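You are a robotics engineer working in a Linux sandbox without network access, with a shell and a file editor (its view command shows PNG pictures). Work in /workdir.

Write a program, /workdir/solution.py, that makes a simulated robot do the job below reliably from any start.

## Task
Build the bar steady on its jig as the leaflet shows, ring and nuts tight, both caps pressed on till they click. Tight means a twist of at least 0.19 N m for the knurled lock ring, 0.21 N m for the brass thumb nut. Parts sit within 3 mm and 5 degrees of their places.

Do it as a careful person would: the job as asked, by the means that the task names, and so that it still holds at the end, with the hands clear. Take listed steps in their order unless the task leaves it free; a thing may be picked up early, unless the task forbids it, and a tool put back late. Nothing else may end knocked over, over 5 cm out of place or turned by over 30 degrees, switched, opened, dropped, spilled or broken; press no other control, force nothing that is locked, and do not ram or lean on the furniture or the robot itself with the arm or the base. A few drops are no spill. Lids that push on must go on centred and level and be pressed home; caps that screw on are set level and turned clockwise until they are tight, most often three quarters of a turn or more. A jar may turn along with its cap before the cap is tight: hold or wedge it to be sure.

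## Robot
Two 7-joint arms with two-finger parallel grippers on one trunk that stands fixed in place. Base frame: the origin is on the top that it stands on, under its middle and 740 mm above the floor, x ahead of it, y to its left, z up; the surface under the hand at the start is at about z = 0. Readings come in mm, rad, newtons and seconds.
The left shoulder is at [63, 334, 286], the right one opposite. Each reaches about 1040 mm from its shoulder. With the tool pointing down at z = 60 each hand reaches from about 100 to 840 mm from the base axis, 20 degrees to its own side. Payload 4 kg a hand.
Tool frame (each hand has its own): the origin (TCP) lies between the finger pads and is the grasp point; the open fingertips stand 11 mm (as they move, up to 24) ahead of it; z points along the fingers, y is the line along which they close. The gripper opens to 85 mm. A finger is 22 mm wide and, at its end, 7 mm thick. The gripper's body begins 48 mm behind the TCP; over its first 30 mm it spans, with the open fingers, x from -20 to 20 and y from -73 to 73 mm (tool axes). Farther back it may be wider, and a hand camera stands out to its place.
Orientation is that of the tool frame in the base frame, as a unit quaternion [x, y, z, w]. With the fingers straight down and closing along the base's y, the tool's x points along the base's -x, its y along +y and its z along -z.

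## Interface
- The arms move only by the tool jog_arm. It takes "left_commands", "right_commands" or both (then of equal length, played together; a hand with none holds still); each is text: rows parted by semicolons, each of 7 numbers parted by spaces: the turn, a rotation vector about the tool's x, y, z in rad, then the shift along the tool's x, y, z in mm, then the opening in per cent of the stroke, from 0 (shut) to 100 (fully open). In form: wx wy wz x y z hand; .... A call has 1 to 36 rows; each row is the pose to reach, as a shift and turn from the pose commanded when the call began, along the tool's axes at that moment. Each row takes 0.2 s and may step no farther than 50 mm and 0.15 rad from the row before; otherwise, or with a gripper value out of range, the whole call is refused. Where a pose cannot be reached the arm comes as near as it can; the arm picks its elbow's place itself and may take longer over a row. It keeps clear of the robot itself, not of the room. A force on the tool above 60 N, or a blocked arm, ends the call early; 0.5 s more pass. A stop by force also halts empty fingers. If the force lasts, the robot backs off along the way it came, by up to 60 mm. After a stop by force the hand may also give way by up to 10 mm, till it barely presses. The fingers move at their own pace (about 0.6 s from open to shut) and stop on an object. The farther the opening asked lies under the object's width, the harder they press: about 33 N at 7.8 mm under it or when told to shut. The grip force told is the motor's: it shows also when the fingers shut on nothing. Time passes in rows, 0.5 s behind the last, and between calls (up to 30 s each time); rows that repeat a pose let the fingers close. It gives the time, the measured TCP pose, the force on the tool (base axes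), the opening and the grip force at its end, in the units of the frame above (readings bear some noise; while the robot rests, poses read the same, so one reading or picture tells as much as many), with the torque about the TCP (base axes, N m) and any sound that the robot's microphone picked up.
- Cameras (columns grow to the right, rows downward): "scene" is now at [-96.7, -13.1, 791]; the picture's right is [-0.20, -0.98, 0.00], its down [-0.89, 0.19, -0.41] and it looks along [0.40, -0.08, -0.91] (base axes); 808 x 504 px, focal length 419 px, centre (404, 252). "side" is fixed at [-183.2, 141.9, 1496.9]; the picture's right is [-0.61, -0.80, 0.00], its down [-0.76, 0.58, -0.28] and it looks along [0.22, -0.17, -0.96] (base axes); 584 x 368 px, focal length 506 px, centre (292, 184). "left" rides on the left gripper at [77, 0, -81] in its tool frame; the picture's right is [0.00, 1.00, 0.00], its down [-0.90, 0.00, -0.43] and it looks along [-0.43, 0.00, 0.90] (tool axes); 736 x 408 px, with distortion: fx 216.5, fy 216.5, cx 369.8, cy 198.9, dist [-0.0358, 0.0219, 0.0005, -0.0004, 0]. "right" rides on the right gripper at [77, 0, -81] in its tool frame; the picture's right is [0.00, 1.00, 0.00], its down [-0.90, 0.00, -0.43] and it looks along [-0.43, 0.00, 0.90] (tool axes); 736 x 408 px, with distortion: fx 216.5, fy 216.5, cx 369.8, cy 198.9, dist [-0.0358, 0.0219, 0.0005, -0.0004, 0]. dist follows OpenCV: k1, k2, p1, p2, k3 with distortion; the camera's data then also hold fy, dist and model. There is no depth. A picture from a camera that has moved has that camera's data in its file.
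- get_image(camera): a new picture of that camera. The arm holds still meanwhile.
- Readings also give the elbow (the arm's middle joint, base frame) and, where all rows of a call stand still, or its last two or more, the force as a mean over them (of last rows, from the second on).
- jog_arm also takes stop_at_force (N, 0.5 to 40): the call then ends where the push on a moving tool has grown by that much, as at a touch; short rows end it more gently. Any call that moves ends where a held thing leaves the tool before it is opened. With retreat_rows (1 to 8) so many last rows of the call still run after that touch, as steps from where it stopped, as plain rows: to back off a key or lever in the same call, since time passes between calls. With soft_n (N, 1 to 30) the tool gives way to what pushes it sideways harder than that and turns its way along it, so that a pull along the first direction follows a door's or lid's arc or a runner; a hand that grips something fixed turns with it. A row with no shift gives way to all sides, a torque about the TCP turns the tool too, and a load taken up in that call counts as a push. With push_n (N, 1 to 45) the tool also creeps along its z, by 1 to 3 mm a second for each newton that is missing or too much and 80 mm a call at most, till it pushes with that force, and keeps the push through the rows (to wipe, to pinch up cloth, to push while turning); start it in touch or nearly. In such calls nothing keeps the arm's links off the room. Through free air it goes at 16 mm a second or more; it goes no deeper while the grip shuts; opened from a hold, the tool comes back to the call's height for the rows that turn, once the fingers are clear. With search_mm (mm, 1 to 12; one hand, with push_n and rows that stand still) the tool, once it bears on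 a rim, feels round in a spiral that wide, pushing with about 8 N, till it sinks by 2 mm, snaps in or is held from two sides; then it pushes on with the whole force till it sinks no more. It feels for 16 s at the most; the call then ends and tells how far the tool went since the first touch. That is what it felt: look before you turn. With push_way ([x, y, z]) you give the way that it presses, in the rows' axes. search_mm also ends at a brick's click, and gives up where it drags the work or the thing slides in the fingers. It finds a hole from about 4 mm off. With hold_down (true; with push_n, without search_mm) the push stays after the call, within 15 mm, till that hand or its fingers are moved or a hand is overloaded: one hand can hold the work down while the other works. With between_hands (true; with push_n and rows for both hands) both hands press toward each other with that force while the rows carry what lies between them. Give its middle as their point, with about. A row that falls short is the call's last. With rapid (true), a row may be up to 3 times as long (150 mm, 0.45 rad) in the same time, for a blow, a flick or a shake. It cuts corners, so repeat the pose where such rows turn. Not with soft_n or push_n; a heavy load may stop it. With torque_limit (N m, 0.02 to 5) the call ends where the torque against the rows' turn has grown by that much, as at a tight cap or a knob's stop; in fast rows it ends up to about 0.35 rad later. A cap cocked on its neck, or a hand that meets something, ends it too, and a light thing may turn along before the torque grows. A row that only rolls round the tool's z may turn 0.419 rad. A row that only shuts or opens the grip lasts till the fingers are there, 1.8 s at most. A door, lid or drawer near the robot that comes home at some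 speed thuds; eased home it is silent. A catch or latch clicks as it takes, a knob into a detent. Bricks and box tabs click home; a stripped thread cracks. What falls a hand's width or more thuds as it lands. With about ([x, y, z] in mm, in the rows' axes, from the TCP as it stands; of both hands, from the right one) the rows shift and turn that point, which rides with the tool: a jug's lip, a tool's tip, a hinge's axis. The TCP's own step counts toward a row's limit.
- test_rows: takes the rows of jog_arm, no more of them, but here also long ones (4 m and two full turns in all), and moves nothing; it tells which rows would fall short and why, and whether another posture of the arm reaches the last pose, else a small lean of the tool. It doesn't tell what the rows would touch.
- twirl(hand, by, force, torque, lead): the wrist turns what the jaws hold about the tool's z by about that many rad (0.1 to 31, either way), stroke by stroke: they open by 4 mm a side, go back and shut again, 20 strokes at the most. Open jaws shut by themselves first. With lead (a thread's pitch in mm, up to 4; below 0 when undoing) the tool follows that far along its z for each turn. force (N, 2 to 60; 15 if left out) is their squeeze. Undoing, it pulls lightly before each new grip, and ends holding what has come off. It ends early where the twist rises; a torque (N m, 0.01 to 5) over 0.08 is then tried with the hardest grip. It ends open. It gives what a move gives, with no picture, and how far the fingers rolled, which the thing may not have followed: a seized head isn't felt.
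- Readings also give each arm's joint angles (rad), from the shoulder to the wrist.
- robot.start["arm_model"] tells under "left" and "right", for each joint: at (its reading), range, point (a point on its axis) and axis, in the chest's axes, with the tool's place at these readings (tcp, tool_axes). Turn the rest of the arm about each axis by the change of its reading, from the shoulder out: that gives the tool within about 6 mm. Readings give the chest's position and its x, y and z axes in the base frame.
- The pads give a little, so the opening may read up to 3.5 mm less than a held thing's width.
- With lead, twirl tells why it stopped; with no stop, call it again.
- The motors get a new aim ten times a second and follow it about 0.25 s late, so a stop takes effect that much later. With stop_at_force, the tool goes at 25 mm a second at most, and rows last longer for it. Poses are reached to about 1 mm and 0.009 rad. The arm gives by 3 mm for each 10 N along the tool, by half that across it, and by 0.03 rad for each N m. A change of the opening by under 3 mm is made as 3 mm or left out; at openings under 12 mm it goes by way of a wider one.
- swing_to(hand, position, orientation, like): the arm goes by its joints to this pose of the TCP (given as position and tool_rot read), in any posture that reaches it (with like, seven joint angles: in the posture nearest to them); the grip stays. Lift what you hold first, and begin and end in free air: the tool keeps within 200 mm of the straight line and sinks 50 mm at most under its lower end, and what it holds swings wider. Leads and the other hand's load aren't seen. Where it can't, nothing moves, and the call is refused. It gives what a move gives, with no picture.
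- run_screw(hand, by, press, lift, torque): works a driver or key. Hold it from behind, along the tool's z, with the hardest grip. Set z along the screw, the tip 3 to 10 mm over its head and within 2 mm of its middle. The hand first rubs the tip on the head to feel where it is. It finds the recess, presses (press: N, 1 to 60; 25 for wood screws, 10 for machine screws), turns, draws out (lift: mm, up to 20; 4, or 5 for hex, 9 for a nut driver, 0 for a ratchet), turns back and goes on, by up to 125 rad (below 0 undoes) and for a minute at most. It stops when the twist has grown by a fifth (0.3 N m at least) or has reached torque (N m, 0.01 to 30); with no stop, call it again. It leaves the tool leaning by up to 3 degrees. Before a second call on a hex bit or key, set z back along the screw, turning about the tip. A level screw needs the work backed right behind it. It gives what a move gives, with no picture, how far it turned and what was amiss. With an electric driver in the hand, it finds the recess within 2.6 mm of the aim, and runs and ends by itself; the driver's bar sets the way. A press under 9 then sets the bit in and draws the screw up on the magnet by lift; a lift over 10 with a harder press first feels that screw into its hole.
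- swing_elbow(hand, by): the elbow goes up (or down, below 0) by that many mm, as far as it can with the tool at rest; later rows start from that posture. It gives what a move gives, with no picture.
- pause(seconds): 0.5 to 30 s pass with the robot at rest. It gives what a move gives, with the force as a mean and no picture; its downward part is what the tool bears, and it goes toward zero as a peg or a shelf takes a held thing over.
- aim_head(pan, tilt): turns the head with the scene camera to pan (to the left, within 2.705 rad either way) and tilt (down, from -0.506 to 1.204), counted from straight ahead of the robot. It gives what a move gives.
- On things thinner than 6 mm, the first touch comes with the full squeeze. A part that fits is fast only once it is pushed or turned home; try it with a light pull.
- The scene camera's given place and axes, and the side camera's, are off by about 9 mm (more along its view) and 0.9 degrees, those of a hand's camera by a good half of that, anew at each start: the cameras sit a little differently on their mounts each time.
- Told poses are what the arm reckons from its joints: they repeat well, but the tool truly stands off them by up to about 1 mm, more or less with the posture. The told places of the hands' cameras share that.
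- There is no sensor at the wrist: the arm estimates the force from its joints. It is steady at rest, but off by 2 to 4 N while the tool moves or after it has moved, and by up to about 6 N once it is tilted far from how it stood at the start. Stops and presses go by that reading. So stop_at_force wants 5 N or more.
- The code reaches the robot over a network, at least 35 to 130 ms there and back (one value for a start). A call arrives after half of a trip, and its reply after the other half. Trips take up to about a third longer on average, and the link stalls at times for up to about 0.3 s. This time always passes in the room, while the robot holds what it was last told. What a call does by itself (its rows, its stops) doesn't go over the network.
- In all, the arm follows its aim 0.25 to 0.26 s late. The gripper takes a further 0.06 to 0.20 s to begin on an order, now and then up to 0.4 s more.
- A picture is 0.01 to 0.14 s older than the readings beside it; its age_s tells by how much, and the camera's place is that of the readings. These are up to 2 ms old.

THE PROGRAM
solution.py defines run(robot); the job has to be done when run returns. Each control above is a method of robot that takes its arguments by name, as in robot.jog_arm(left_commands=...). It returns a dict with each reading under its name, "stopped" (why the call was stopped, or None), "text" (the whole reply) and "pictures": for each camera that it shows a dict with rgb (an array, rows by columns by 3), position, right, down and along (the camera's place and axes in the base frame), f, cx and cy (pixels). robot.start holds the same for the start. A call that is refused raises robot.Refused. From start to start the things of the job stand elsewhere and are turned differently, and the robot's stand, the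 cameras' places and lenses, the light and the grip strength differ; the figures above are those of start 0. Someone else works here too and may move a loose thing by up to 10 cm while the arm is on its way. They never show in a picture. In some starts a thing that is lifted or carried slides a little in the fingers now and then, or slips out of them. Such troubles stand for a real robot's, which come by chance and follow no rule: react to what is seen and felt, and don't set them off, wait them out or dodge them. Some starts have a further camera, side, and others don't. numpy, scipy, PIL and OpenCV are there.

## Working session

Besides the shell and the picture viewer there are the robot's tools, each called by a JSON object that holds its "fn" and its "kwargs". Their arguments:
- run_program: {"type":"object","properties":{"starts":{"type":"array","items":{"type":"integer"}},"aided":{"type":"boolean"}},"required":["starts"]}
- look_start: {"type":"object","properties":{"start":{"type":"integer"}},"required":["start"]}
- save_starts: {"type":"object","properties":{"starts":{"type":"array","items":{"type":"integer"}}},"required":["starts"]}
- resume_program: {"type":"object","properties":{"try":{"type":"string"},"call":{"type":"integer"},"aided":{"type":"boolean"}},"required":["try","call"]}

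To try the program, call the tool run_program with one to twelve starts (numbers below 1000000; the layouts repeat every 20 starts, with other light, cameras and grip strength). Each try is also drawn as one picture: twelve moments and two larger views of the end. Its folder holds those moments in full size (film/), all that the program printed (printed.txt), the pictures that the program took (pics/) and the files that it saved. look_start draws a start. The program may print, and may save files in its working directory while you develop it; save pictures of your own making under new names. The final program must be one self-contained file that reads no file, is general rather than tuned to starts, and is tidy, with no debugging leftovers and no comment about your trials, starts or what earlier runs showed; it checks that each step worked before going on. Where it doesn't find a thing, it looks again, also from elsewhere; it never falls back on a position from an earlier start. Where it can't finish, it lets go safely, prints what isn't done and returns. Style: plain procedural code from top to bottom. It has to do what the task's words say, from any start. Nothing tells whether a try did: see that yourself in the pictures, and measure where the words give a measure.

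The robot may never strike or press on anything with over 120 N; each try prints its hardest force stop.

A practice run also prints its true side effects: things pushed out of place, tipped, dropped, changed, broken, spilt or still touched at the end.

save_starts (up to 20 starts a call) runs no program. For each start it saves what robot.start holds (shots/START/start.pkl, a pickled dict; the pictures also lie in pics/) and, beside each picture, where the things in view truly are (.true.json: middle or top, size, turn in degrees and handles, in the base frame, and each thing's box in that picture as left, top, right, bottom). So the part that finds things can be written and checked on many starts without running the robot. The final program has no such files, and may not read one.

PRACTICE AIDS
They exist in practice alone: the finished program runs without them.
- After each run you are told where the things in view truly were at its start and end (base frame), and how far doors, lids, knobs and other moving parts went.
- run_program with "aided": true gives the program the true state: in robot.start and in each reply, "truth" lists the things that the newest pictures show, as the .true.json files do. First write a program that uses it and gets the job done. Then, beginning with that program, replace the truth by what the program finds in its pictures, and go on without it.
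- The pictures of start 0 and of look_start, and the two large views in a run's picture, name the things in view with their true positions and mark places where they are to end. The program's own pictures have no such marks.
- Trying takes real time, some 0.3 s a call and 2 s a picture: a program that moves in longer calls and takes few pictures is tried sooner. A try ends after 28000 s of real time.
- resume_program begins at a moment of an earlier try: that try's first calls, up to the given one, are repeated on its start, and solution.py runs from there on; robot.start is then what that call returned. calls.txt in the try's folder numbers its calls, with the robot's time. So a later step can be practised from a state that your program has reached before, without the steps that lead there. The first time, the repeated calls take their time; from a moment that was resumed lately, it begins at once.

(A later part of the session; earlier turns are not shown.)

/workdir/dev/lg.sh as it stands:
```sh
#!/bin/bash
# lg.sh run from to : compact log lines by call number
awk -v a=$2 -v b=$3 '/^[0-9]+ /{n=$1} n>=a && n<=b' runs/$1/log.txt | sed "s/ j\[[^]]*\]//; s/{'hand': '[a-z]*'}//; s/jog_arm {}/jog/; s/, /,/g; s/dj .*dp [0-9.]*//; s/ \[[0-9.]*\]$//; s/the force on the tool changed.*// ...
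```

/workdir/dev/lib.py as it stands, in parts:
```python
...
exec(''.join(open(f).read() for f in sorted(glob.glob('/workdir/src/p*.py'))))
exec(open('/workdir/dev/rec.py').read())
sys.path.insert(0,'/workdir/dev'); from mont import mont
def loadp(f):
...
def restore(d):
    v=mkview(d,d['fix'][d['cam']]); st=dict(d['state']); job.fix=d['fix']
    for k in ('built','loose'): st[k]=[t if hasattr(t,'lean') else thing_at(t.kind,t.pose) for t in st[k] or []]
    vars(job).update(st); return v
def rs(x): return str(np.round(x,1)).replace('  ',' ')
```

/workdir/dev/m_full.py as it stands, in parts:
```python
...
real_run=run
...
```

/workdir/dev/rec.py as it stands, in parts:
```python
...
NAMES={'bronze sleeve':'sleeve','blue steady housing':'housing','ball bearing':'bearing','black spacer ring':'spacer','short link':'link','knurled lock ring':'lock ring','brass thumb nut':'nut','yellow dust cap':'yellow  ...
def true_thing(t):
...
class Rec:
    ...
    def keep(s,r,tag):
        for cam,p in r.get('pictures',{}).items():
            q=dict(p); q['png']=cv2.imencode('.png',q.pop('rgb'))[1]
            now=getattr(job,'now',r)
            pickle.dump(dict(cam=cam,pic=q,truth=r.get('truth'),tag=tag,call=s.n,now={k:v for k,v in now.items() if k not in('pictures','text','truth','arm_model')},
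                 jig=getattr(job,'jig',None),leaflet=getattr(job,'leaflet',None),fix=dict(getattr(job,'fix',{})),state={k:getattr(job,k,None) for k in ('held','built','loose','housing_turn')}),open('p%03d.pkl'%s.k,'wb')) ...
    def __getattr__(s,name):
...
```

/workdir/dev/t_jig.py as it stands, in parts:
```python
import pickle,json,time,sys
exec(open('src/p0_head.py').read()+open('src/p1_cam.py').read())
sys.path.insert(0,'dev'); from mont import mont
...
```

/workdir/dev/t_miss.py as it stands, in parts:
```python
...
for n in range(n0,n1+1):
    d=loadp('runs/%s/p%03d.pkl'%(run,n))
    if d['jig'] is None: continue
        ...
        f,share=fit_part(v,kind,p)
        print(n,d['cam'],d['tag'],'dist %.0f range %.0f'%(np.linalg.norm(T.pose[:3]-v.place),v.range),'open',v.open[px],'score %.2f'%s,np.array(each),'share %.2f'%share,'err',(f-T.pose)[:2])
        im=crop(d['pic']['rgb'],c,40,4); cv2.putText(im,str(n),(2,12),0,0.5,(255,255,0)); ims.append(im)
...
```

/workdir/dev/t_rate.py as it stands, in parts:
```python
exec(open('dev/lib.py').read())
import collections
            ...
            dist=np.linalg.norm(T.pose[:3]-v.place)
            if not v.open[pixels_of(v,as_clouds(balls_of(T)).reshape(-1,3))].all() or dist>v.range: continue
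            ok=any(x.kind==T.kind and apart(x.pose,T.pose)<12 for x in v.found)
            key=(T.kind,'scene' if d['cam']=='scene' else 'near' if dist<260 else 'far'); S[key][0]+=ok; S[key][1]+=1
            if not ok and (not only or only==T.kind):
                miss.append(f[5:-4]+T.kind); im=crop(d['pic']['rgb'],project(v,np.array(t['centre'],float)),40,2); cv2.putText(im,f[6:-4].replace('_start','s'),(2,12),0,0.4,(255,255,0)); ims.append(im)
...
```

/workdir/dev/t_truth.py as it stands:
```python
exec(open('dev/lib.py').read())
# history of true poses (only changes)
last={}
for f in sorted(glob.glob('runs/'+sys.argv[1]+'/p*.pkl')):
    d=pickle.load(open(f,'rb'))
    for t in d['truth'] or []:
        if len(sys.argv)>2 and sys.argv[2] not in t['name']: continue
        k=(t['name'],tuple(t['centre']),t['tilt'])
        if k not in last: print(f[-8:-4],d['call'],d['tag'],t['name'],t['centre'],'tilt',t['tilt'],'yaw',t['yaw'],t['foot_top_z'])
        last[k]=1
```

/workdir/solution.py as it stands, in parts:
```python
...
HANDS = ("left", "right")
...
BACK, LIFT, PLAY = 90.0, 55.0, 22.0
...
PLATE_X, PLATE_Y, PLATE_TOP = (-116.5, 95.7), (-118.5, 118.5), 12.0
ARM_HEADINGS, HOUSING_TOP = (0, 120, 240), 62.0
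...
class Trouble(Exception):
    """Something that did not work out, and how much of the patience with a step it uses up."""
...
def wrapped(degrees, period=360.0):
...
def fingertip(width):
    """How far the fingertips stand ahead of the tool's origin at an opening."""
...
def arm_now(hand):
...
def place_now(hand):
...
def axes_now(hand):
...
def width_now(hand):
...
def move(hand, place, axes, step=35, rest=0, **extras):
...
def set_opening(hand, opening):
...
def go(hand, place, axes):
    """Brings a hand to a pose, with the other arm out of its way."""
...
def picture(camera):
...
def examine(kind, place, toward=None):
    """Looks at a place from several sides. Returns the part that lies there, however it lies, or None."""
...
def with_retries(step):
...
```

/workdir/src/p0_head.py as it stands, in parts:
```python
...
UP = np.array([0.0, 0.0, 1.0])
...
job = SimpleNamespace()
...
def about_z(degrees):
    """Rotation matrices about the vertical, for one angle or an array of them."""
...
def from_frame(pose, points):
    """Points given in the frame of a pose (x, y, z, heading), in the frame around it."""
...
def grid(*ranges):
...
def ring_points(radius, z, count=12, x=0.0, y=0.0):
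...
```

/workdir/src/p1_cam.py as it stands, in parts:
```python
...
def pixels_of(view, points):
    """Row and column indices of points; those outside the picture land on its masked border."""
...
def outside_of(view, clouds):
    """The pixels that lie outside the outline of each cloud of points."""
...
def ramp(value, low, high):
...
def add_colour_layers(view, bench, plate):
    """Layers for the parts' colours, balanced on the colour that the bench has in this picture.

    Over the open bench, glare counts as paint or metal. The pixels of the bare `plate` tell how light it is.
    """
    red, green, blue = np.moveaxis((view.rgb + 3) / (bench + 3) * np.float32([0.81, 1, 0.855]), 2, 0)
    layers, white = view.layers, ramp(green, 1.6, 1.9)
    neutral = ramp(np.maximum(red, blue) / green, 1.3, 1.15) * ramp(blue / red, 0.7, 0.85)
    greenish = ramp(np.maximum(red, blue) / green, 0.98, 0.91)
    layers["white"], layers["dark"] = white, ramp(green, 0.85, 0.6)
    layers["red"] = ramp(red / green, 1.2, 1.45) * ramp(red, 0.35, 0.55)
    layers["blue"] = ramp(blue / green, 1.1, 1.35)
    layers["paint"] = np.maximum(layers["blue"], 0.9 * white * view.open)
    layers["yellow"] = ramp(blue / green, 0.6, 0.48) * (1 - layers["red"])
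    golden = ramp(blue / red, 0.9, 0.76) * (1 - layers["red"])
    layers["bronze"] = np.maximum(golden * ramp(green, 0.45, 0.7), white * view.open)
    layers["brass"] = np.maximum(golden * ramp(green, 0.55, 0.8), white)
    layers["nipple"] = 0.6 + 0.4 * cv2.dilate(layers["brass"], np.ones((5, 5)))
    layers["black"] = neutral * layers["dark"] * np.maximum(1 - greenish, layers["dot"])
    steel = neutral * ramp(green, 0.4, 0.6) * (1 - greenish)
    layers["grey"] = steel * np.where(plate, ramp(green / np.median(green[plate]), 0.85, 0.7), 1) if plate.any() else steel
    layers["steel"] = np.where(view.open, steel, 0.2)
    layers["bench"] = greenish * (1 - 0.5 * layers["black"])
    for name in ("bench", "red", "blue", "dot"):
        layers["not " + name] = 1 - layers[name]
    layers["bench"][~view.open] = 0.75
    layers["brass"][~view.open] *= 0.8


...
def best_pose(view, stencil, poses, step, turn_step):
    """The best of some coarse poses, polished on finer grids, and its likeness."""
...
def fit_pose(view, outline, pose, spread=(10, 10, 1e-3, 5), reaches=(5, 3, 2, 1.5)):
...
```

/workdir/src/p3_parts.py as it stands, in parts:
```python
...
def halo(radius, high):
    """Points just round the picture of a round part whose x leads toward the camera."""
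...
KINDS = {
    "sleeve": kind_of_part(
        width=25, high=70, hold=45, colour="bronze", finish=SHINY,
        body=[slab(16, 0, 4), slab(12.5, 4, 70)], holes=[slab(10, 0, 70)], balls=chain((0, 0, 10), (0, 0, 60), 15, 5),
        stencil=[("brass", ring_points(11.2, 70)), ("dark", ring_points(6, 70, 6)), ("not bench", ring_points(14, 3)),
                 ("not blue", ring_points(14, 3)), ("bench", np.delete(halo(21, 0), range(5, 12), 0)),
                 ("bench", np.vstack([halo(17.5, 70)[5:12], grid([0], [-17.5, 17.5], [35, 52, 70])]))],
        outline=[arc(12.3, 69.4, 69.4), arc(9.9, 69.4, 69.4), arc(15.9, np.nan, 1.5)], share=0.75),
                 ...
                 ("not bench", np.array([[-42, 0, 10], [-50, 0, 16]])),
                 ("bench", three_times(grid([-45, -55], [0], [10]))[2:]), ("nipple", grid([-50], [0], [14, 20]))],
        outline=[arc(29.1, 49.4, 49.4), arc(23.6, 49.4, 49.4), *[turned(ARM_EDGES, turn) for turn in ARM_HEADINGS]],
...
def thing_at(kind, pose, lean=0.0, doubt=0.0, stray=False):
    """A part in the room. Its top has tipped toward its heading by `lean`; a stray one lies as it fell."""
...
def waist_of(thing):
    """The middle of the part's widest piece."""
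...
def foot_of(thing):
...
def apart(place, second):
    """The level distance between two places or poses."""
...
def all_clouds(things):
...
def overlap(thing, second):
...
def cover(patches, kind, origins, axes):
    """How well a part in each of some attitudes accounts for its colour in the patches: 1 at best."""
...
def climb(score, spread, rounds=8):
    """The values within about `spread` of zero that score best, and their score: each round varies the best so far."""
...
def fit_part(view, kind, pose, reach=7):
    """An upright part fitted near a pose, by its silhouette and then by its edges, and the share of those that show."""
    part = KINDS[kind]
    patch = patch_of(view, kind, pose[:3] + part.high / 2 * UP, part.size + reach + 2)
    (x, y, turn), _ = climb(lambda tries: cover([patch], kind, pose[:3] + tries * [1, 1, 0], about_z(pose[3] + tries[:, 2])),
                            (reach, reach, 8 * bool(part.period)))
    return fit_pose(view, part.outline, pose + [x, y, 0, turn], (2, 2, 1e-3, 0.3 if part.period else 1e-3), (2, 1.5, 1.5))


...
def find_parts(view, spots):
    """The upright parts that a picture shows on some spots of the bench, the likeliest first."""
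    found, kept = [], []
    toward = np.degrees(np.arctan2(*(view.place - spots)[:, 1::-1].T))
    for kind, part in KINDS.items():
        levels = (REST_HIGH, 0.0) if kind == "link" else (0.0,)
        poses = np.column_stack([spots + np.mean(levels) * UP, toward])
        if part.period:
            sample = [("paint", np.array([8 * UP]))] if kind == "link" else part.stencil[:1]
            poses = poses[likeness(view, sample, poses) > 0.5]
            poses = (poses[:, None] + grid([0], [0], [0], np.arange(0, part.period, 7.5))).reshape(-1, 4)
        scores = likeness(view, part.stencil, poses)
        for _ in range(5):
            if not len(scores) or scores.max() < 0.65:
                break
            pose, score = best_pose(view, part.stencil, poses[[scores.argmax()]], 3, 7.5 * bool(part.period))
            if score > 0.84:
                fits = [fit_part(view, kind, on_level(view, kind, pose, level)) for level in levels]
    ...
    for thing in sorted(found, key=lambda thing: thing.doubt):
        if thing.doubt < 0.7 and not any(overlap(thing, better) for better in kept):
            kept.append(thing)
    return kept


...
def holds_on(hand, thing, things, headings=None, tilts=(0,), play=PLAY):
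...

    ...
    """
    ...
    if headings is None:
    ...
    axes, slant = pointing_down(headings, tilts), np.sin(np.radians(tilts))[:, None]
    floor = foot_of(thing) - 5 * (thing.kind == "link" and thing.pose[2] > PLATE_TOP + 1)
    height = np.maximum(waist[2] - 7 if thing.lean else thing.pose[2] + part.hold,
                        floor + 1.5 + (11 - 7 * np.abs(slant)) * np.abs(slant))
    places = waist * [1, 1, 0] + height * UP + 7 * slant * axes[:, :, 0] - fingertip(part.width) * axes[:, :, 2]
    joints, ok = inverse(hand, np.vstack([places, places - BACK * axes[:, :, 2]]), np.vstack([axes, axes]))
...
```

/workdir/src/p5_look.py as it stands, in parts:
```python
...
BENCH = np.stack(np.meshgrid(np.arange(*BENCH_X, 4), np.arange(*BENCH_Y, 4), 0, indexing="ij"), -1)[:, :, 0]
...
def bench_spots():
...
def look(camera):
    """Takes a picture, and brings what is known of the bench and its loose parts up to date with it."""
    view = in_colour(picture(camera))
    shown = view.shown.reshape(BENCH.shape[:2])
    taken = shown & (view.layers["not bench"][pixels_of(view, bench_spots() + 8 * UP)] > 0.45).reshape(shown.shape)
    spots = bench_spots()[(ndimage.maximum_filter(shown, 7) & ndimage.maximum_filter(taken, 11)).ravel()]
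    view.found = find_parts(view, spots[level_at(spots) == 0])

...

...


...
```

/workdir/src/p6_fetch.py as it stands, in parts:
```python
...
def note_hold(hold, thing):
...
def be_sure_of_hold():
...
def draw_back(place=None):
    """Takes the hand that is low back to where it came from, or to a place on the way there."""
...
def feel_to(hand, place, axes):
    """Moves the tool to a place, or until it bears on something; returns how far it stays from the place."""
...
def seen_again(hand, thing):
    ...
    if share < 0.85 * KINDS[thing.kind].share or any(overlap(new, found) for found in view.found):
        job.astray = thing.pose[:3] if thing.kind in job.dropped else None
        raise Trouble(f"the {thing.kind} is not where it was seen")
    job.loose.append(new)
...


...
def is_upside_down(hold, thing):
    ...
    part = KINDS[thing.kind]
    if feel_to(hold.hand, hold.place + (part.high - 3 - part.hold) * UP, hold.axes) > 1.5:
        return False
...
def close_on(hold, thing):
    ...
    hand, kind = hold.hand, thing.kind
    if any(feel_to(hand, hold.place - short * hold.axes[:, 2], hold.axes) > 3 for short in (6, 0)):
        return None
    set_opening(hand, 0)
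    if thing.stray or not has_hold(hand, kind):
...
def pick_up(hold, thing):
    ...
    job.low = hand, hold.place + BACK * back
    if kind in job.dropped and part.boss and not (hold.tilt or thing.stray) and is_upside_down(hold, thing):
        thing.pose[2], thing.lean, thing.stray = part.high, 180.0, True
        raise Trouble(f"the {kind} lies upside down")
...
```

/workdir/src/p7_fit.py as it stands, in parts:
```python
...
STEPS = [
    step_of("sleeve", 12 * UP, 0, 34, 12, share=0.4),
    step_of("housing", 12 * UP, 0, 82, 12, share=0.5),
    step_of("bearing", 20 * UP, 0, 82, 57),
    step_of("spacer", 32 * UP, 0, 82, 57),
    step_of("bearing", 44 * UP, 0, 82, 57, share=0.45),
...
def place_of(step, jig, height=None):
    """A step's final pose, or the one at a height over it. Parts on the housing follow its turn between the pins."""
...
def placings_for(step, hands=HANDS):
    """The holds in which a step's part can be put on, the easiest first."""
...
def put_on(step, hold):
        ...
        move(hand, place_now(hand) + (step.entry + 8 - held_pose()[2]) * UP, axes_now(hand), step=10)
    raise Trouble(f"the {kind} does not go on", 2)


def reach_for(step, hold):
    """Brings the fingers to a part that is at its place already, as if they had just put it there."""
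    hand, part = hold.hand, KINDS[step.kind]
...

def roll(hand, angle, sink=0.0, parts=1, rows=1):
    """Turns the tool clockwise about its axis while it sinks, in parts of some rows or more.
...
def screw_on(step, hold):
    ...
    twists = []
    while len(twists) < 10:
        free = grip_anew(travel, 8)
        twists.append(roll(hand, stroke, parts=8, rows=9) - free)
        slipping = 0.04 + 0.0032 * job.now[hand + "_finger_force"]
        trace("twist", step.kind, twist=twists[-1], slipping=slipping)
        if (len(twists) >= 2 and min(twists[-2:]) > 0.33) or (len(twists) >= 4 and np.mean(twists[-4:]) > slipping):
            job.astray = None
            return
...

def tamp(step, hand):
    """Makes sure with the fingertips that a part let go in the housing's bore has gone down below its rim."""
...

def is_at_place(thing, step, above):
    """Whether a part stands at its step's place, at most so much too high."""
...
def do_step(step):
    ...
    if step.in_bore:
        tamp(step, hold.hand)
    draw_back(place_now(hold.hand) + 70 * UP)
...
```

View /workdir/tmp/a.png

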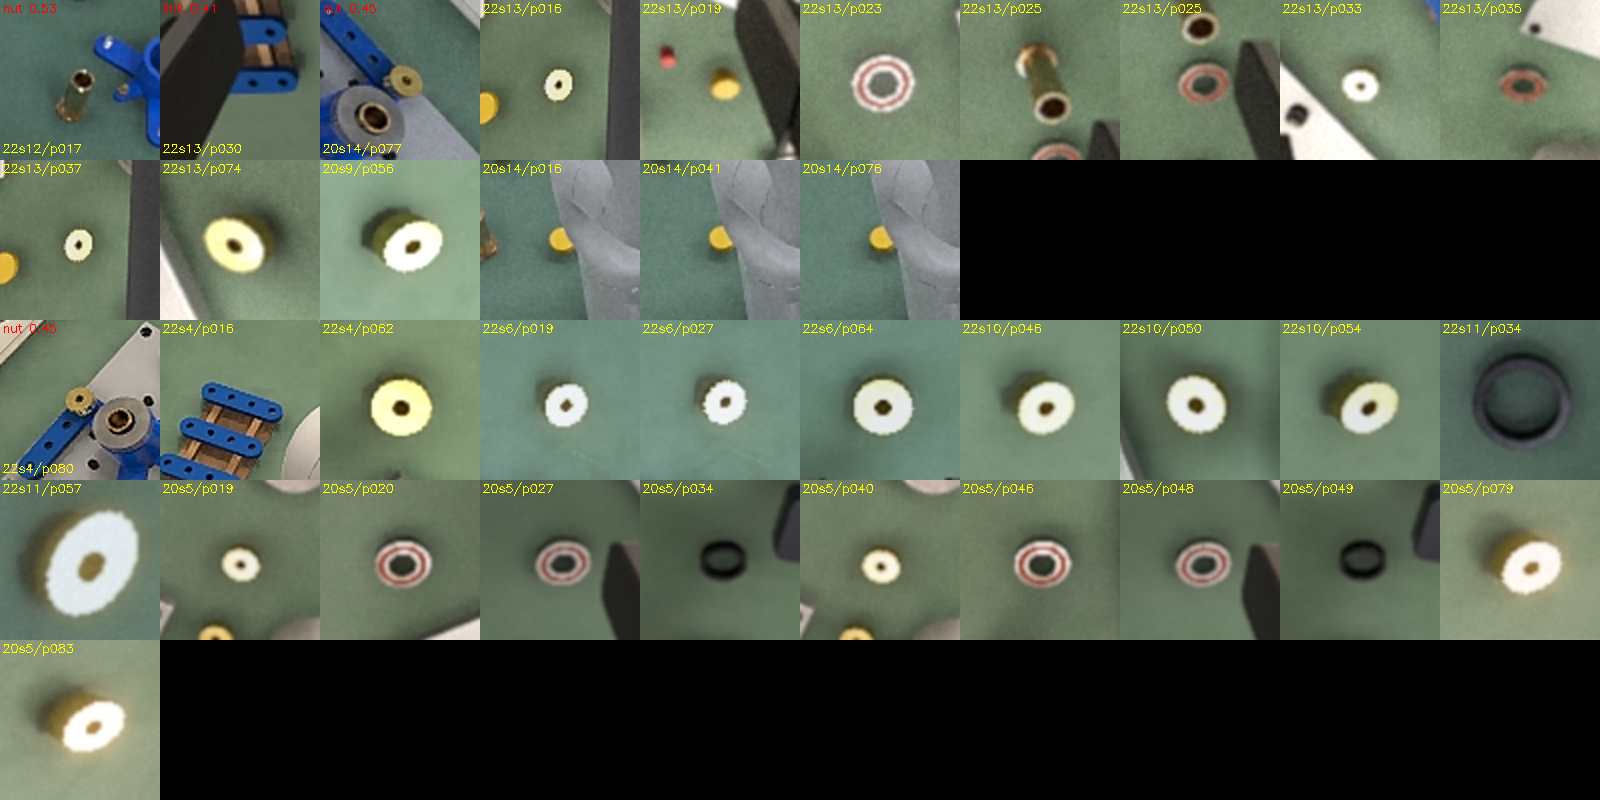

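```bash
cd /workdir; cat > dev/t_why.py <<'E'
exec(open('dev/lib.py').read())
def trace(*a,**k): pass
for a in sys.argv[1:]:
    run,n,kind=a.split(':'); kind=kind.replace('_',' ')
    d=loadp('runs/%s/p%03d.pkl'%(run.replace('s','_start'),int(n))); v0=restore(d); picture=lambda c:v0; v=look(d['cam'])
    pixel = pixels_of(v, bench_spots() + 8 * UP); bench=np.median(v.rgb[pixel][v.shown&(v.layers['green'][pixel]>.5)],0)
    for t in d['truth']:
        if NAMES.get(t['name'])!=kind: continue
        T=true_thing(t); part=KINDS[kind]
        if T.pose[2]>20 or not v.open[pixels_of(v,waist_of(T))] or any(x.kind==kind and apart(x.pose,T.pose)<12 for x in v.found) or np.linalg.norm(T.pose[:3]-v.place)>v.range: continue
        pose=T.pose.copy()
        if not part.period: pose[3]=np.degrees(np.arctan2(*(v.place-pose[:3])[1::-1]))
        p,s=best_pose(v,part.stencil,pose[None],3,0); 
        each=[v.layers[l][pixels_of(v,from_frame(pose,pts))].mean() for l,pts in part.stencil]
        f,share=fit_part(v,kind,p)
        print(a,'bench',bench,'top',np.median(v.rgb[pixels_of(v,from_frame(pose,part.stencil[0][1]))],0),'score %.2f'%s,np.array(each),'share %.2f'%share,'err',(f-T.pose)[:2].round(1),[ (x.kind,round(x.doubt,2)) for x in v.found if overlap(x,T)])
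E
python3 dev/t_why.py 022s13:16:nut 022s13:33:nut 022s13:74:nut 020s9:56:nut 022s4:62:nut 022s6:19:nut 022s6:64:nut 022s10:46:nut 022s11:57:nut 020s5:19:nut 020s5:79:nut 022s13:23:bearing 022s13:25:bearing 022s13:35:bearing 020s5:20:bearing 020s5:27:bearing 022s11:34:spacer 020s5:34:spacer 022s13:25:sleeve 022s13:19:sleeve 022s4:16:link
```

```text
022s13:16:nut bench [116. 134. 106.] top [237.  235.5 195.5] score 0.77 [0.46 1.   0.96] share 0.85 err [-0.5  2. ] []
022s13:33:nut bench [123. 144. 114.] top [255.  255.  254.5] score 0.80 [0.51 1.   0.99] share 0.87 err [-0.6 -1.6] []
022s13:74:nut bench [129. 150. 120.] top [255.  255.  197.5] score 0.74 [0.36 1.   0.84] share 0.92 err [-0.8 -1.3] []
020s9:56:nut bench [136. 164. 138.] top [255. 255. 255.] score 0.00 [0.   1.   0.99] share 0.45 err [6.4 6.5] []
022s4:62:nut bench [130. 152. 116.] top [255.  255.  199.5] score 0.78 [0.31 1.   0.97] share 0.92 err [-0.   0.1] []
022s6:19:nut bench [104. 135. 118.] top [238. 241. 243.] score 0.83 [0.56 1.   0.99] share 0.89 err [-0.5 -0.4] []
022s6:64:nut bench [109. 139. 123.] top [229. 232. 222.] score 0.72 [0.19 1.   0.98] share 0.95 err [ 0.1 -0.5] []
022s10:46:nut bench [114. 140. 115.] top [239.  242.5 229.5] score 0.74 [0.39 1.   0.97] share 0.92 err [-0.6  0.7] []
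022s11:57:nut bench [ 97. 122. 109.] top [225.  234.  236.5] score 0.99 [0.97 1.   0.99] share 0.81 err [-0.5 -0.1] []
020s5:19:nut bench [120. 136. 109.] top [240.  235.5 231.5] score 0.72 [0.35 1.   0.85] share 0.29 err [  4.3 -13.3] []
020s5:19:nut bench [120. 136. 109.] top [243.  237.  213.5] score 0.77 [0.43 1.   0.95] share 0.95 err [ 0.6 -0.9] []
020s5:79:nut bench [126. 141. 113.] top [255. 249. 245.] score 0.80 [0.5  1.   0.97] share 0.32 err [5.9 4. ] []
022s13:23:bearing bench [124. 145. 114.] top [184. 143. 134.] score 0.43 [0.07 1.   0.99] share 0.50 err [-9.6 -6.8] []
022s13:25:bearing bench [117. 136. 107.] top [157.5 108.   89.5] score 0.87 [0.48 1.   0.92] share 0.61 err [ 1.9 -0.2] []
022s13:35:bearing bench [120. 141. 111.] top [149.5 100.   79. ] score 0.93 [0.73 1.   1.  ] share 0.58 err [ 1.5 -1.9] []
020s5:20:bearing bench [102. 116.  91.] top [159.5 110.5  97.5] score 0.83 [0.4  1.   0.99] share 0.87 err [-0.2  0.3] []
020s5:27:bearing bench [83. 97. 78.] top [142.5 106.5  97. ] score 0.66 [0.2 1.  1. ] share 0.74 err [ 0.2 -0.3] []
022s11:34:spacer bench [76. 97. 85.] top [61.  62.5 67.5] score 0.96 [0.55 0.99 1.  ] share 0.37 err [1.6 2.5] []
020s5:34:spacer bench [ 87. 102.  82.] top [46. 50. 42.] score 0.88 [0.84 0.62 0.97] share 0.55 err [-0.2 -0.8] []
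022s13:25:sleeve bench [117. 136. 107.] top [172.  160.5 133. ] score 0.84 [0.24 1.   0.88 1.   0.93 1.  ] share 0.58 err [0.5 1.4] []
022s4:16:link bench [101. 118.  93.] top [ 31.  87. 159.] score 1.00 [1. 1. 1. 1. 1.] share 0.97 err [-0.1  0.7] []
```

```bash
cd /workdir; python3 - <<'E'
def sub(f,*pairs):
    s=open(f).read()
    for a,b in pairs:
        assert s.count(a)==1,(f,a,s.count(a)); s=s.replace(a,b)
    open(f,'w').write(s)
open('dev/sub.py','w').write('''def sub(f,*pairs):
    f='/workdir/src/'+f; s=open(f).read()
    for a,b in pairs:
        assert s.count(a)==1,(f,a,s.count(a)); s=s.replace(a,b)
    open(f,'w').write(s)
def between(f,a,b,new):
    f='/workdir/src/'+f; s=open(f).read(); i=s.index(a); j=s.index(b,i+1) if b else len(s)
    open(f,'w').write(s[:i]+new+s[j:])
''')
sub('src/p1_cam.py',
("""    layers, white = view.layers, ramp(green, 1.6, 1.9)
""","""    layers, white = view.layers, ramp(green, 1.6, 1.9)
    glare = ramp(view.rgb[..., 1] / min(1.9 * bench[1], 228), 0.85, 1) * view.open
"""),
('np.maximum(layers["blue"], 0.9 * white * view.open)','np.maximum(layers["blue"], 0.9 * glare)'),
('np.maximum(golden * ramp(green, 0.45, 0.7), white * view.open)','np.maximum(golden * ramp(green, 0.45, 0.7), glare)'),
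('np.maximum(golden * ramp(green, 0.55, 0.8), white)','np.max([golden * ramp(green, 0.55, 0.8), white, glare], 0)'),
('layers["nipple"] = 0.6','layers["glint"] = 0.6'),
('layers["bench"] = greenish * (1 - 0.5 * layers["black"])','layers["bench"] = greenish * (1 - 0.5 * layers["black"]) * (1 - glare)'))
sub('src/p3_parts.py',
('("nipple", grid','("glint", grid'),
("""[("brass", ring_points(11.2, 70)), ("dark", ring_points(6, 70, 6)), ("not bench", ring_points(14, 3)),
                 ("not blue", ring_points(14, 3)), ("bench", np.delete(halo(21, 0), range(5, 12), 0)),
""","""[("bronze", grid([11], [-5, 5], [5, 20, 35, 50])), ("dark", ring_points(5, 70, 6)),
                 ("glint", ring_points(11.2, 70)), ("not bench", ring_points(14, 3)),
                 ("bench", np.delete(halo(21, 0), range(5, 12), 0)),
"""),
("""    (x, y, turn), _ = climb(lambda tries: cover([patch], kind, pose[:3] + tries * [1, 1, 0], about_z(pose[3] + tries[:, 2])),
                            (reach, reach, 8 * bool(part.period)))
    return fit_pose(view, part.outline, pose + [x, y, 0, turn], (2, 2, 1e-3, 0.3 if part.period else 1e-3), (2, 1.5, 1.5))
""","""
    def score(tries):
        return cover([patch], kind, pose[:3] + tries * [1, 1, 0], about_z(pose[3] + tries[:, 2]))

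    (x, y, turn), _ = climb(score, (reach, reach, 8 * bool(part.period)))
    fits = [fit_pose(view, part.outline, start, (2, 2, 1e-3, 0.3 if part.period else 1e-3), (2, 1.5, 1.5))
            for start in (pose + [x, y, 0, turn], pose)]
    return fits[bool(fits[1][1] > fits[0][1] + 0.15)]
"""),
("        for _ in range(5):\n            if not len(scores)","        for _ in range(7):\n            if not len(scores)"),
("""        if thing.doubt < 0.7 and not any(overlap(thing, better) for better in kept):
""","""        in_sight = outside_of(view, all_clouds(kept + job.built))[pixels_of(view, waist_of(thing))]
        if thing.doubt < 0.7 and in_sight and not any(overlap(thing, better) for better in kept):
"""))
sub('src/p5_look.py',
("""    shown = view.shown.reshape(BENCH.shape[:2])
    taken = shown & (view.layers["not bench"][pixels_of(view, bench_spots() + 8 * UP)] > 0.45).reshape(shown.shape)
    spots = bench_spots()[(ndimage.maximum_filter(shown, 7) & ndimage.maximum_filter(taken, 11)).ravel()]
""","""    shown, pixel = view.shown.reshape(BENCH.shape[:2]), pixels_of(view, bench_spots() + 8 * UP)
    near = view.open[pixel] & (np.linalg.norm(bench_spots() - view.place, axis=1) < 1.3 * view.range)
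    near, taken = near.reshape(shown.shape), (near & (view.layers["not bench"][pixel] > 0.45)).reshape(shown.shape)
    spots = bench_spots()[(ndimage.maximum_filter(near, 7) & ndimage.maximum_filter(taken, 11)).ravel()]
"""))
E
sed -i 's/or dist>v.range: continue/or dist>1.3*v.range: continue/; s/key=(T.kind,.scene. if/key=(T.kind,"beyond" if dist>v.range else "scene" if/; s/for c in(.scene.,.far.,.near.)/for c in("scene","far","near","beyond")/; s/if not ok and (not only/if not ok and dist<v.range and (not only/' dev/t_rate.py
cat > dev/rate.sh <<'E'
cd /workdir
OUT=tmp/b.png python3 dev/t_rate.py runs/022_start{0,4,6,10,11} runs/020_start{5,7} > tmp/r1.txt 2>&1 &
python3 dev/t_rate.py runs/022_start{12,13,18} runs/020_start{9,14,8}; wait; cat tmp/r1.txt
python3 -c "
import cv2,numpy as np
a,b=cv2.imread('tmp/a.png'),cv2.imread('tmp/b.png'); w=max(a.shape[1],b.shape[1]); cv2.imwrite('tmp/a.png',np.vstack([np.pad(x,((0,0),(0,w-x.shape[1]),(0,0))) for x in (a,b)]))"
E
bash dev/rate.sh
```

```text
sleeve     scene 10/10  far 2/3  near 9/9  beyond 6/6
housing    scene 5/5  far 8/8  near 6/6  beyond 12/13
bearing    scene 25/25  far 8/12  near 18/18  beyond 15/19
spacer     scene 13/13  far 8/8  near 12/12  beyond 3/3
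lock ring  scene 7/7  far 9/9  near 8/8  beyond 6/6
link       scene 38/38  far 27/27  near 26/26  beyond 33/38
nut        scene 39/39  far 63/64  near 33/33  beyond 29/29
red cap    scene 21/21  far 23/23  near 16/16  beyond 34/34
yellow cap scene 14/17  far 22/23  near 14/14  beyond 9/9
189 pictures 298.39205622673035 false 3 miss 10
sleeve     scene 9/9  far 5/6  near 3/3  beyond 7/7
housing    scene 5/5  far 9/9  near 5/5  beyond 29/29
bearing    scene 39/39  far 33/37  near 22/22  beyond 20/27
spacer     scene 17/17  far 13/16  near 11/11  beyond 8/10
lock ring  scene 6/6  far 10/10  near 10/10  beyond 6/6
link       scene 9/10  far 36/36  near 42/43  beyond 53/53
nut        scene 21/21  far 47/47  near 55/55  beyond 64/64
red cap    scene 15/15  far 19/19  near 19/19  beyond 37/37
yellow cap scene 2/2  far 22/22  near 17/17  beyond 23/23
222 pictures 301.0129146575928 false 1 miss 10
```

View /workdir/tmp/a.png

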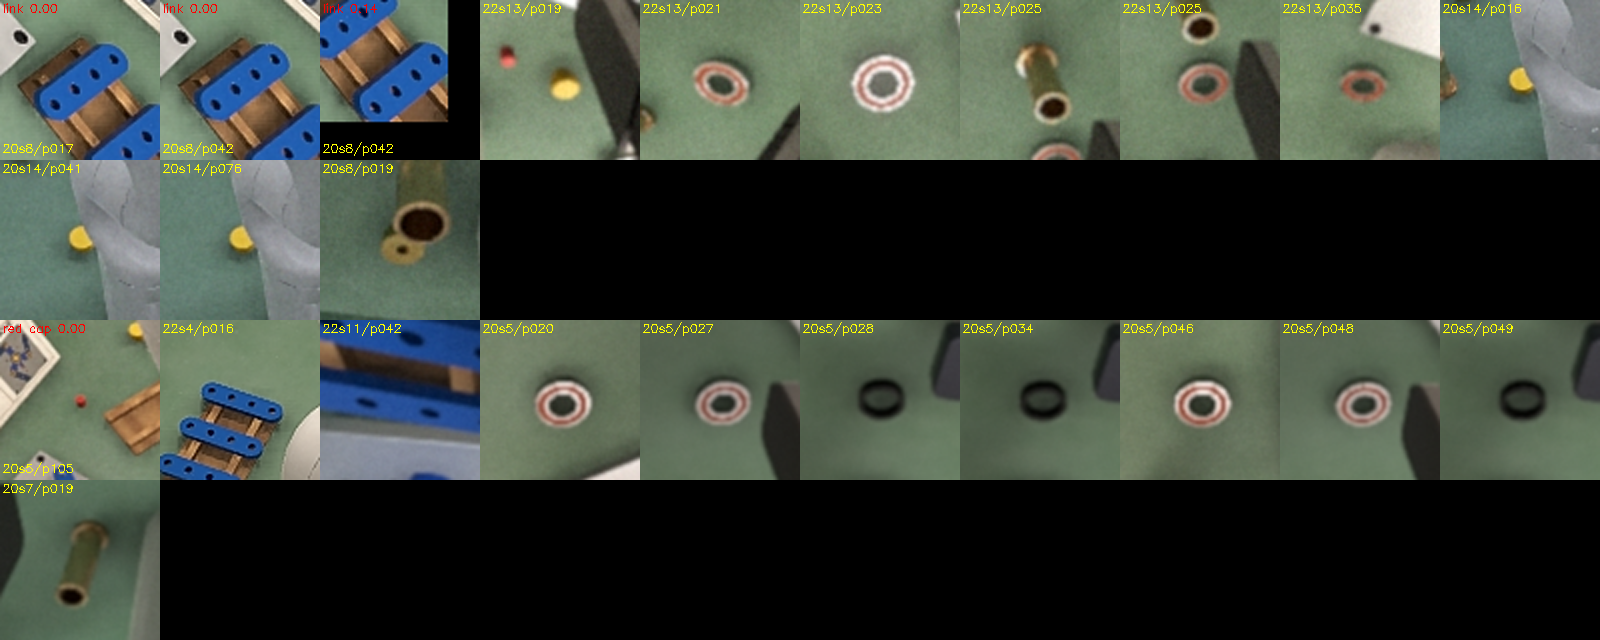

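```bash
cd /workdir
python3 - <<'E'
import sys; sys.path.insert(0,'dev'); from sub import *
sub('p3_parts.py',
("""    floor = foot_of(thing) - 5 * (thing.kind == "link" and thing.pose[2] > PLATE_TOP + 1)
""","""    floor = foot_of(thing) - 5 * (thing.kind == "link" and thing.pose[2] > PLATE_TOP + 1)
    if thing.stray and len(job.built) > 1 and apart(waist, job.jig) < 15:
        floor = max(floor, HOUSING_TOP - 1)
"""))
sub('p6_fetch.py',
("""        job.astray = thing.pose[:3] if thing.kind in job.dropped else None
        raise""","""        if thing.kind in job.dropped:
            job.loose += filter(None, [examine(thing.kind, waist_of(thing))])
        raise"""),
("hold.place + (part.high - 3 - part.hold) * UP","hold.place + (part.high - part.boss + 0.5 - part.hold) * UP"),
("""    if any(feel_to(hand, hold.place - short * hold.axes[:, 2], hold.axes) > 3 for short in (6, 0)):
        return None
""","""    leeway = 8 if thing.stray else 3
    if any(feel_to(hand, hold.place - short * hold.axes[:, 2], hold.axes) > leeway for short in (6, 0)):
        return None
"""),
("not (hold.tilt or thing.stray) and is_upside_down","not (hold.tilt or thing.lean) and is_upside_down"),
("thing.pose[2], thing.lean, thing.stray = part.high, 180.0, True","thing.pose[2], thing.lean, thing.stray = thing.pose[2] + part.high, 180.0, True"))
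sub('p7_fit.py',
("""    raise Trouble(f"the {kind} does not go on", 2)
""","""    if kind in job.dropped and kind == "red cap":
        job.held.lean = 180.0
    raise Trouble(f"the {kind} does not go on", 2)
"""),
("""        slipping = 0.04 + 0.0032 * job.now[hand + "_finger_force"]
        trace("twist", step.kind, twist=twists[-1], slipping=slipping)
        if (len(twists) >= 2 and min(twists[-2:]) > 0.33) or (len(twists) >= 4 and np.mean(twists[-4:]) > slipping):
""","""        grip = job.now[hand + "_finger_force"]
        trace("twist", step.kind, twist=twists[-1], grip=grip)
        strokes = 2 if min(twists[-2:]) > 0.33 else 4 if grip > 28 else 6
        if len(twists) >= strokes and np.mean(twists[-strokes:]) > 0.003 * grip:
"""),("while len(twists) < 10:","while len(twists) < 12:"))
between('p7_fit.py','def reach_for','def roll(','''def reach_for(step, hold, grip):
    """Brings the fingers to a part that is at its place already, as if they had just put it there."""
    hand, part = hold.hand, KINDS[step.kind]
    go(hand, hold.place + BACK * UP, hold.axes)
    set_opening(hand, part.width + hold.play)
    job.low = hand, hold.place + BACK * UP
    feel_to(hand, hold.place, hold.axes)
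    if grip:
        set_opening(hand, 0)
        note_hold(hold, thing_at(step.kind, place_of(step, job.jig, step.seat)))
        be_sure_of_hold()


''')
between('p7_fit.py','def tamp(','def is_at_place','''def tamp(step, hold):
    """Feels whether a part let go in the housing's bore has gone down below its rim; takes one that sticks again."""
    hand = hold.hand
    move(hand, place_now(hand) + 24 * UP, axes_now(hand))
    set_opening(hand, 36)
    rim = np.array([*place_now(hand)[:2], HOUSING_TOP + fingertip(36)])
    feel_to(hand, rim - 3 * UP, axes_now(hand))
    trace("tamp", step.kind, miss=place_now(hand)[2] - rim[2])
    if place_now(hand)[2] > rim[2] + 2.5:
        draw_back()
        reach_for(step, hold, True)
        raise Trouble(f"the {step.kind} sticks in the housing's mouth", 2)


''')
sub('p7_fit.py',("        reach_for(step, hold)\n","        reach_for(step, hold, bool(step.lead))\n"),("        tamp(step, hold.hand)","        tamp(step, hold)"))
s=open('dev/rec.py').read()
s=s.replace("state={k:getattr(job,k,None) for k in ('held','built','loose','housing_turn')}","state={k:(np.packbits(v) if k in('bare','unseen') else v) for k,v in vars(job).items() if k not in('robot','now','chance')}")
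open('dev/rec.py','w').write(s)
s=open('dev/lib.py').read()
s=s.replace("    vars(job).update(st); return v","    for k in ('bare','unseen'):\n        if k in st: st[k]=np.unpackbits(st[k])[:BENCH[...,0].size].reshape(BENCH.shape[:2]).astype(bool)\n    vars(job).update(st); return v")
open('dev/lib.py','w').write(s)
E
cat > dev/mkres.py <<'E'
# mkres.py RUN PIC body.py : solution.py that restores the job state of a picture and runs body
exec(open('dev/lib.py').read())
import base64,zlib
run,n,body=sys.argv[1:4]
d=loadp('runs/%s/p%03d.pkl'%(run,int(n))); restore(d)
if 'bare' not in d['state']:
    def trace(*a,**k): pass
    for k in range(int(n)):
        e=loadp('runs/%s/p%03d.pkl'%(run,k))
        if e['tag'].startswith(('look','come')): v=restore(e); picture=lambda c:v; look(e['cam'])
    restore(d); job.parked={h:h!=d['cam'] for h in HANDS}; job.idle={h:arm_now(h) for h in HANDS}
st={k:v for k,v in vars(job).items() if k not in('robot','now','chance')}
code=''.join(open(f).read() for f in sorted(glob.glob('src/p*.py')))+open('dev/rec.py').read()+open('dev/m_full.py').read()
code+='\nimport base64,zlib\nSTATE=%r\n'%base64.b64encode(zlib.compress(pickle.dumps(st)))
code+='''def real_run(robot):
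    vars(job).update(pickle.loads(zlib.decompress(base64.b64decode(STATE)))); job.robot=robot; job.chance=np.random.default_rng(0)
    job.now=robot.pause(seconds=0.5); job.opening={h:width_now(h) for h in HANDS}
    body()
'''+open(body).read()
open('solution.py','w').write(code); print('call of picture',d['call'])
E
cat > tmp/b1.py <<'E'
def body():
    step=STEPS[3]; job.held=None; hand='right'
    hold=[h for h in placings_for(step,[hand]) if abs(wrapped(h.heading-270))<1][0]
    job.low=hand,hold.place+BACK*UP
    draw_back(); picture(hand)
    try: reach_for(step,hold,True)
    except Trouble as e: print(e)
    picture(hand); draw_back(); picture(hand)
    with_retries(step)
E
python3 dev/mkres.py 022_start12 39 tmp/b1.py; python3 -m py_compile solution.py
```

```text
call of picture 144
```

{"fn": "resume_program", "kwargs": {"try": "022_start12", "call": 152, "aided": true}}

```text
start 12: the program ran to its end; ended at 306 s after 40 calls; force stops 0; side effects: none; picture: runs/023_start12/film.png
truly, at the start (base frame, mm): bronze sleeve middle [248.0, 297.0, 35.0], turned -163.0 degrees; blue steady housing middle [367.0, 270.0, 25.0], turned -100.0 degrees; ball bearing middle [359.0, 426.0, 6.0], turned 59.0 degrees; ball bearing middle [213.0, 141.0, 6.0], turned -64.0 degrees; black spacer ring middle [53.0, 193.0, 6.0], turned -151.0 degrees; short link middle [348.0, -305.0, 19.0], turned -28.0 degrees; short link middle [322.0, -356.0, 19.0], turned -28.0 degrees; short link middle [295.0, -406.0, 19.0], turned -28.0 degrees; knurled lock ring middle [68.0, -235.0, 9.0], turned 16.0 degrees; brass thumb nut middle [115.0, -555.0, 8.0], turned 116.0 degrees; brass thumb nut middle [356.0, -476.0, 8.0], turned 78.0 degrees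; brass thumb nut middle [415.0, -515.0, 8.0], turned -92.0 degrees; yellow dust cap middle [442.0, -292.0, 10.0], turned -44.0 degrees; red grease cap middle [138.0, -57.0, 8.0], turned 47.0 degrees; leaflet middle [598.0, -184.0, 133.0], turned -85.0 degrees; rusty tack plate middle [450.0, -980.0, 225.0], turned 0.0 degrees
truly, at the end (base frame, mm): bronze sleeve middle [312.0, -105.0, 47.0], turned 165.0 degrees; blue steady housing middle [325.0, -105.0, 37.0], turned -90.0 degrees; ball bearing middle [359.0, 426.0, 6.0], turned 59.0 degrees; ball bearing middle [312.0, -105.0, 26.0], turned -97.0 degrees; black spacer ring middle [312.0, -105.0, 38.0], turned 176.0 degrees; short link middle [348.0, -305.0, 19.0], turned -28.0 degrees; short link middle [322.0, -356.0, 19.0], turned -28.0 degrees; short link middle [295.0, -406.0, 19.0], turned -28.0 degrees; knurled lock ring middle [68.0, -235.0, 9.0], turned 16.0 degrees; brass thumb nut middle [115.0, -555.0, 8.0], turned 116.0 degrees; brass thumb nut middle [356.0, -476.0, 8.0], turned 78.0 degrees; brass thumb nut middle [415.0, -515.0, 8.0], turned -92.0 degrees; yellow dust cap middle [442.0, -292.0, 10.0], turned -44.0 degrees; red grease cap middle [138.0, -57.0, 8.0], turned 47.0 degrees; wooden link rest middle [322.0, -356.0, 8.0], turned -28.0 degrees; leaflet middle [598.0, -184.0, 133.0], turned -85.0 degrees
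built 4 t 306.2 calls 40
```

```bash
cd /workdir; dev/lg.sh 023_start12 0 40 150 | cut -c1-150; python3 dev/t_truth.py 023_start12 spacer
```

```text
1 pause {'seconds': 0.5} r t258.8 [311.7,-102.8,92.5] F[-1.0,2.5,0.3] M[-0.17,-0.15,-0.09] w36.0 g0
2 jog r t260.1 [310.4,-104.1,172.9] F[0.6,2.4,-0.1] M[-0.02,0.21,0.04] w36.0 g0
3 get_image {'camera': 'right'} p000 
>> reach_for spacer   right h270 t0 c2.8 s
4 swing_to  r t261.2 [310.4,-104.1,173.1] F[0.1,1.3,0.2] M[0.1,0.13,0.06] w36.0 g0 
5 jog r t262.2 [310.4,-104.1,173.0] F[0.0,1.2,0.2] M[0.1,0.12,0.06] w58.9 g0
6 jog_arm {'stop_at_force': 7} r t266.4 [311.3,-104.4,84.0] F[0.3,1.6,-0.8] M[-0.09,0.04,0.19] w58.9 g0
7 jog r t268.1 [312.0,-104.2,84.4] F[2.8,1.3,1.7] M[-0.16,0.02,0.13] w46.8 g24
8 get_image {'camera': 'right'} p001 
9 jog r t269.5 [310.7,-105.1,173.3] F[0.8,1.1,-0.3] M[0.12,0.27,-0.11] w46.8 g24
10 get_image {'camera': 'right'} p002 
>> set_down  
11 swing_to  r t272.3 [385.6,115.9,82.2] F[0.7,1.7,-0.8] M[-0.2,0.24,-0.13] w46.8 g23 
12 jog r t273.1 [386.0,116.0,53.0] F[0.1,1.2,-1.4] M[0.03,0.03,-0.08] w46.8 g24
13 jog_arm {'stop_at_force': 7} r t275.2 [385.8,116.2,29.7] F[0.4,1.4,2.1] M[-0.19,0.23,0.03] w46.8 g24 {'stopped': "stopped in row 7 (right hand): 
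14 jog_arm {'stop_at_force': 7} r t276.4 [385.9,116.3,29.6] F[0.5,1.2,0.7] M[-0.11,0.25,0.02] w46.8 g24 {'stopped': "stopped in row 2 (right hand): 
15 jog r t277.8 [385.9,116.3,29.6] F[0.7,1.4,0.5] M[-0.1,0.25,0.0] w68.8 g0
16 jog r t279.0 [385.8,114.9,117.7] F[-0.2,1.2,-1.5] M[-0.06,-0.03,-0.09] w68.8 g0
>> do_step spacer 
>> pick_up  spacer right h660 t0 c0.0 s
>> come_close  spacer right h660 t0 c0.0 s
17 swing_to  r t280.3 [386.1,116.4,116.6] F[0.3,2.0,-0.4] M[-0.13,-0.05,-0.04] w68.8 g0 
18 get_image {'camera': 'right'} p003 come_close  spacer
19 jog r t281.4 [386.1,116.1,116.1] F[0.5,1.7,-0.8] M[-0.09,0.0,-0.04] w68.8 g0
20 test_rows {} every row is in reach
21 jog r t282.3 [385.3,115.7,101.5] F[1.0,2.6,-1.0] M[-0.26,0.26,0.0] w68.8 g0
22 jog_arm {'stop_at_force': 7} r t285.7 [386.9,115.0,32.3] F[0.5,2.8,-0.4] M[-0.25,0.09,0.06] w68.8 g0
23 jog_arm {'stop_at_force': 7} r t286.7 [386.4,115.1,26.9] F[0.2,1.0,-1.3] M[0.02,0.17,0.06] w68.8 g0
24 jog r t288.4 [386.4,115.4,26.6] F[0.6,1.1,-1.1] M[0.02,0.25,0.04] w46.8 g24
25 get_image {'camera': 'right'} p004 pick_up  spacer
## grip spacer shift=0.06 share=0.84
26 jog r t289.6 [385.9,115.5,82.0] F[-0.1,1.3,-1.0] M[0.05,-0.03,0.09] w46.8 g24
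>> put_on spacer  right h285 t0 c2.9 s
27 swing_to  r t292.3 [320.2,-102.5,142.5] F[-1.0,1.5,-1.0] M[-0.07,-0.14,0.08] w46.8 g24 
28 swing_to  r t293.2 [310.6,-104.1,133.3] F[0.4,3.3,-0.4] M[-0.35,0.13,-0.09] w46.8 g24 
29 jog r t294.1 [310.8,-104.9,125.9] F[1.2,2.1,0.3] M[-0.21,0.33,-0.05] w46.8 g24
>> measure right 
30 get_image {'camera': 'right'} p005 measure right
## measure spacer slide=-0.02 share=0.78 jig=[ 1.5  -0.17  0.06 -0.31]
31 jog r t295.0 [312.6,-104.3,113.6] F[0.0,1.4,-2.0] M[-0.05,-0.03,0.12] w46.8 g24
32 jog_arm {'stop_at_force': 7} r t297.2 [312.4,-104.7,83.7] F[0.4,1.0,1.0] M[-0.07,0.2,0.0] w46.8 g23 {'stopped': "stopped in row 7 (right hand): 
33 jog_arm {'stop_at_force': 7} r t298.5 [312.5,-104.7,83.7] F[0.4,0.8,0.2] M[0.05,0.09,-0.09] w46.8 g24 {'stopped': "stopped in row 2 (right hand): 
## touch spacer miss=[ 0.2  -0.09  0.01] sounds=
34 jog r t299.7 [312.5,-104.8,83.7] F[0.3,1.1,-0.4] M[0.06,0.08,-0.09] w58.0 g0
35 jog r t300.5 [312.4,-104.7,108.6] F[1.0,0.9,-0.1] M[0.02,0.32,-0.02] w58.0 g0
36 jog r t301.7 [312.2,-104.7,107.7] F[0.7,1.1,0.3] M[0.01,0.27,-0.02] w36.0 g0
37 jog_arm {'stop_at_force': 7} r t304.0 [312.4,-104.4,85.1] F[0.3,1.6,-0.9] M[-0.07,0.3,-0.02] w36.0 g0 {'stopped': "stopped in row 6 (right hand): 
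38 jog_arm {'stop_at_force': 7} r t305.2 [312.5,-104.4,85.1] F[0.5,0.6,0.0] M[0.03,0.32,0.04] w36.0 g0 {'stopped': "stopped in row 1 (right hand): 
## tamp spacer miss=0.08
39 jog r t306.2 [312.1,-104.9,154.8] F[0.9,1.6,0.6] M[0.0,0.19,-0.09] w36.0 g0
>> check spacer right 
40 get_image {'camera': 'right'} p006 check spacer right
## check spacer miss=[ 0.33 -0.83  1.    0.  ] share=0.47
p000 3  black spacer ring [312.0, -105.0, 61.0] tilt 13 yaw 160.0 [48.0, 74.0]
p002 10  black spacer ring [310.0, -106.0, 150.0] tilt 13 yaw 160.0 [137.0, 162.0]
p003 18 come_close  spacer black spacer ring [386.0, 115.0, 6.0] tilt 0 yaw -170.0 [0.0, 12.0]
p005 30 measure right black spacer ring [310.0, -105.0, 105.0] tilt 1 yaw 175.0 [99.0, 112.0]
p006 40 check spacer right black spacer ring [312.0, -105.0, 38.0] tilt 0 yaw 176.0 [32.0, 44.0]
```

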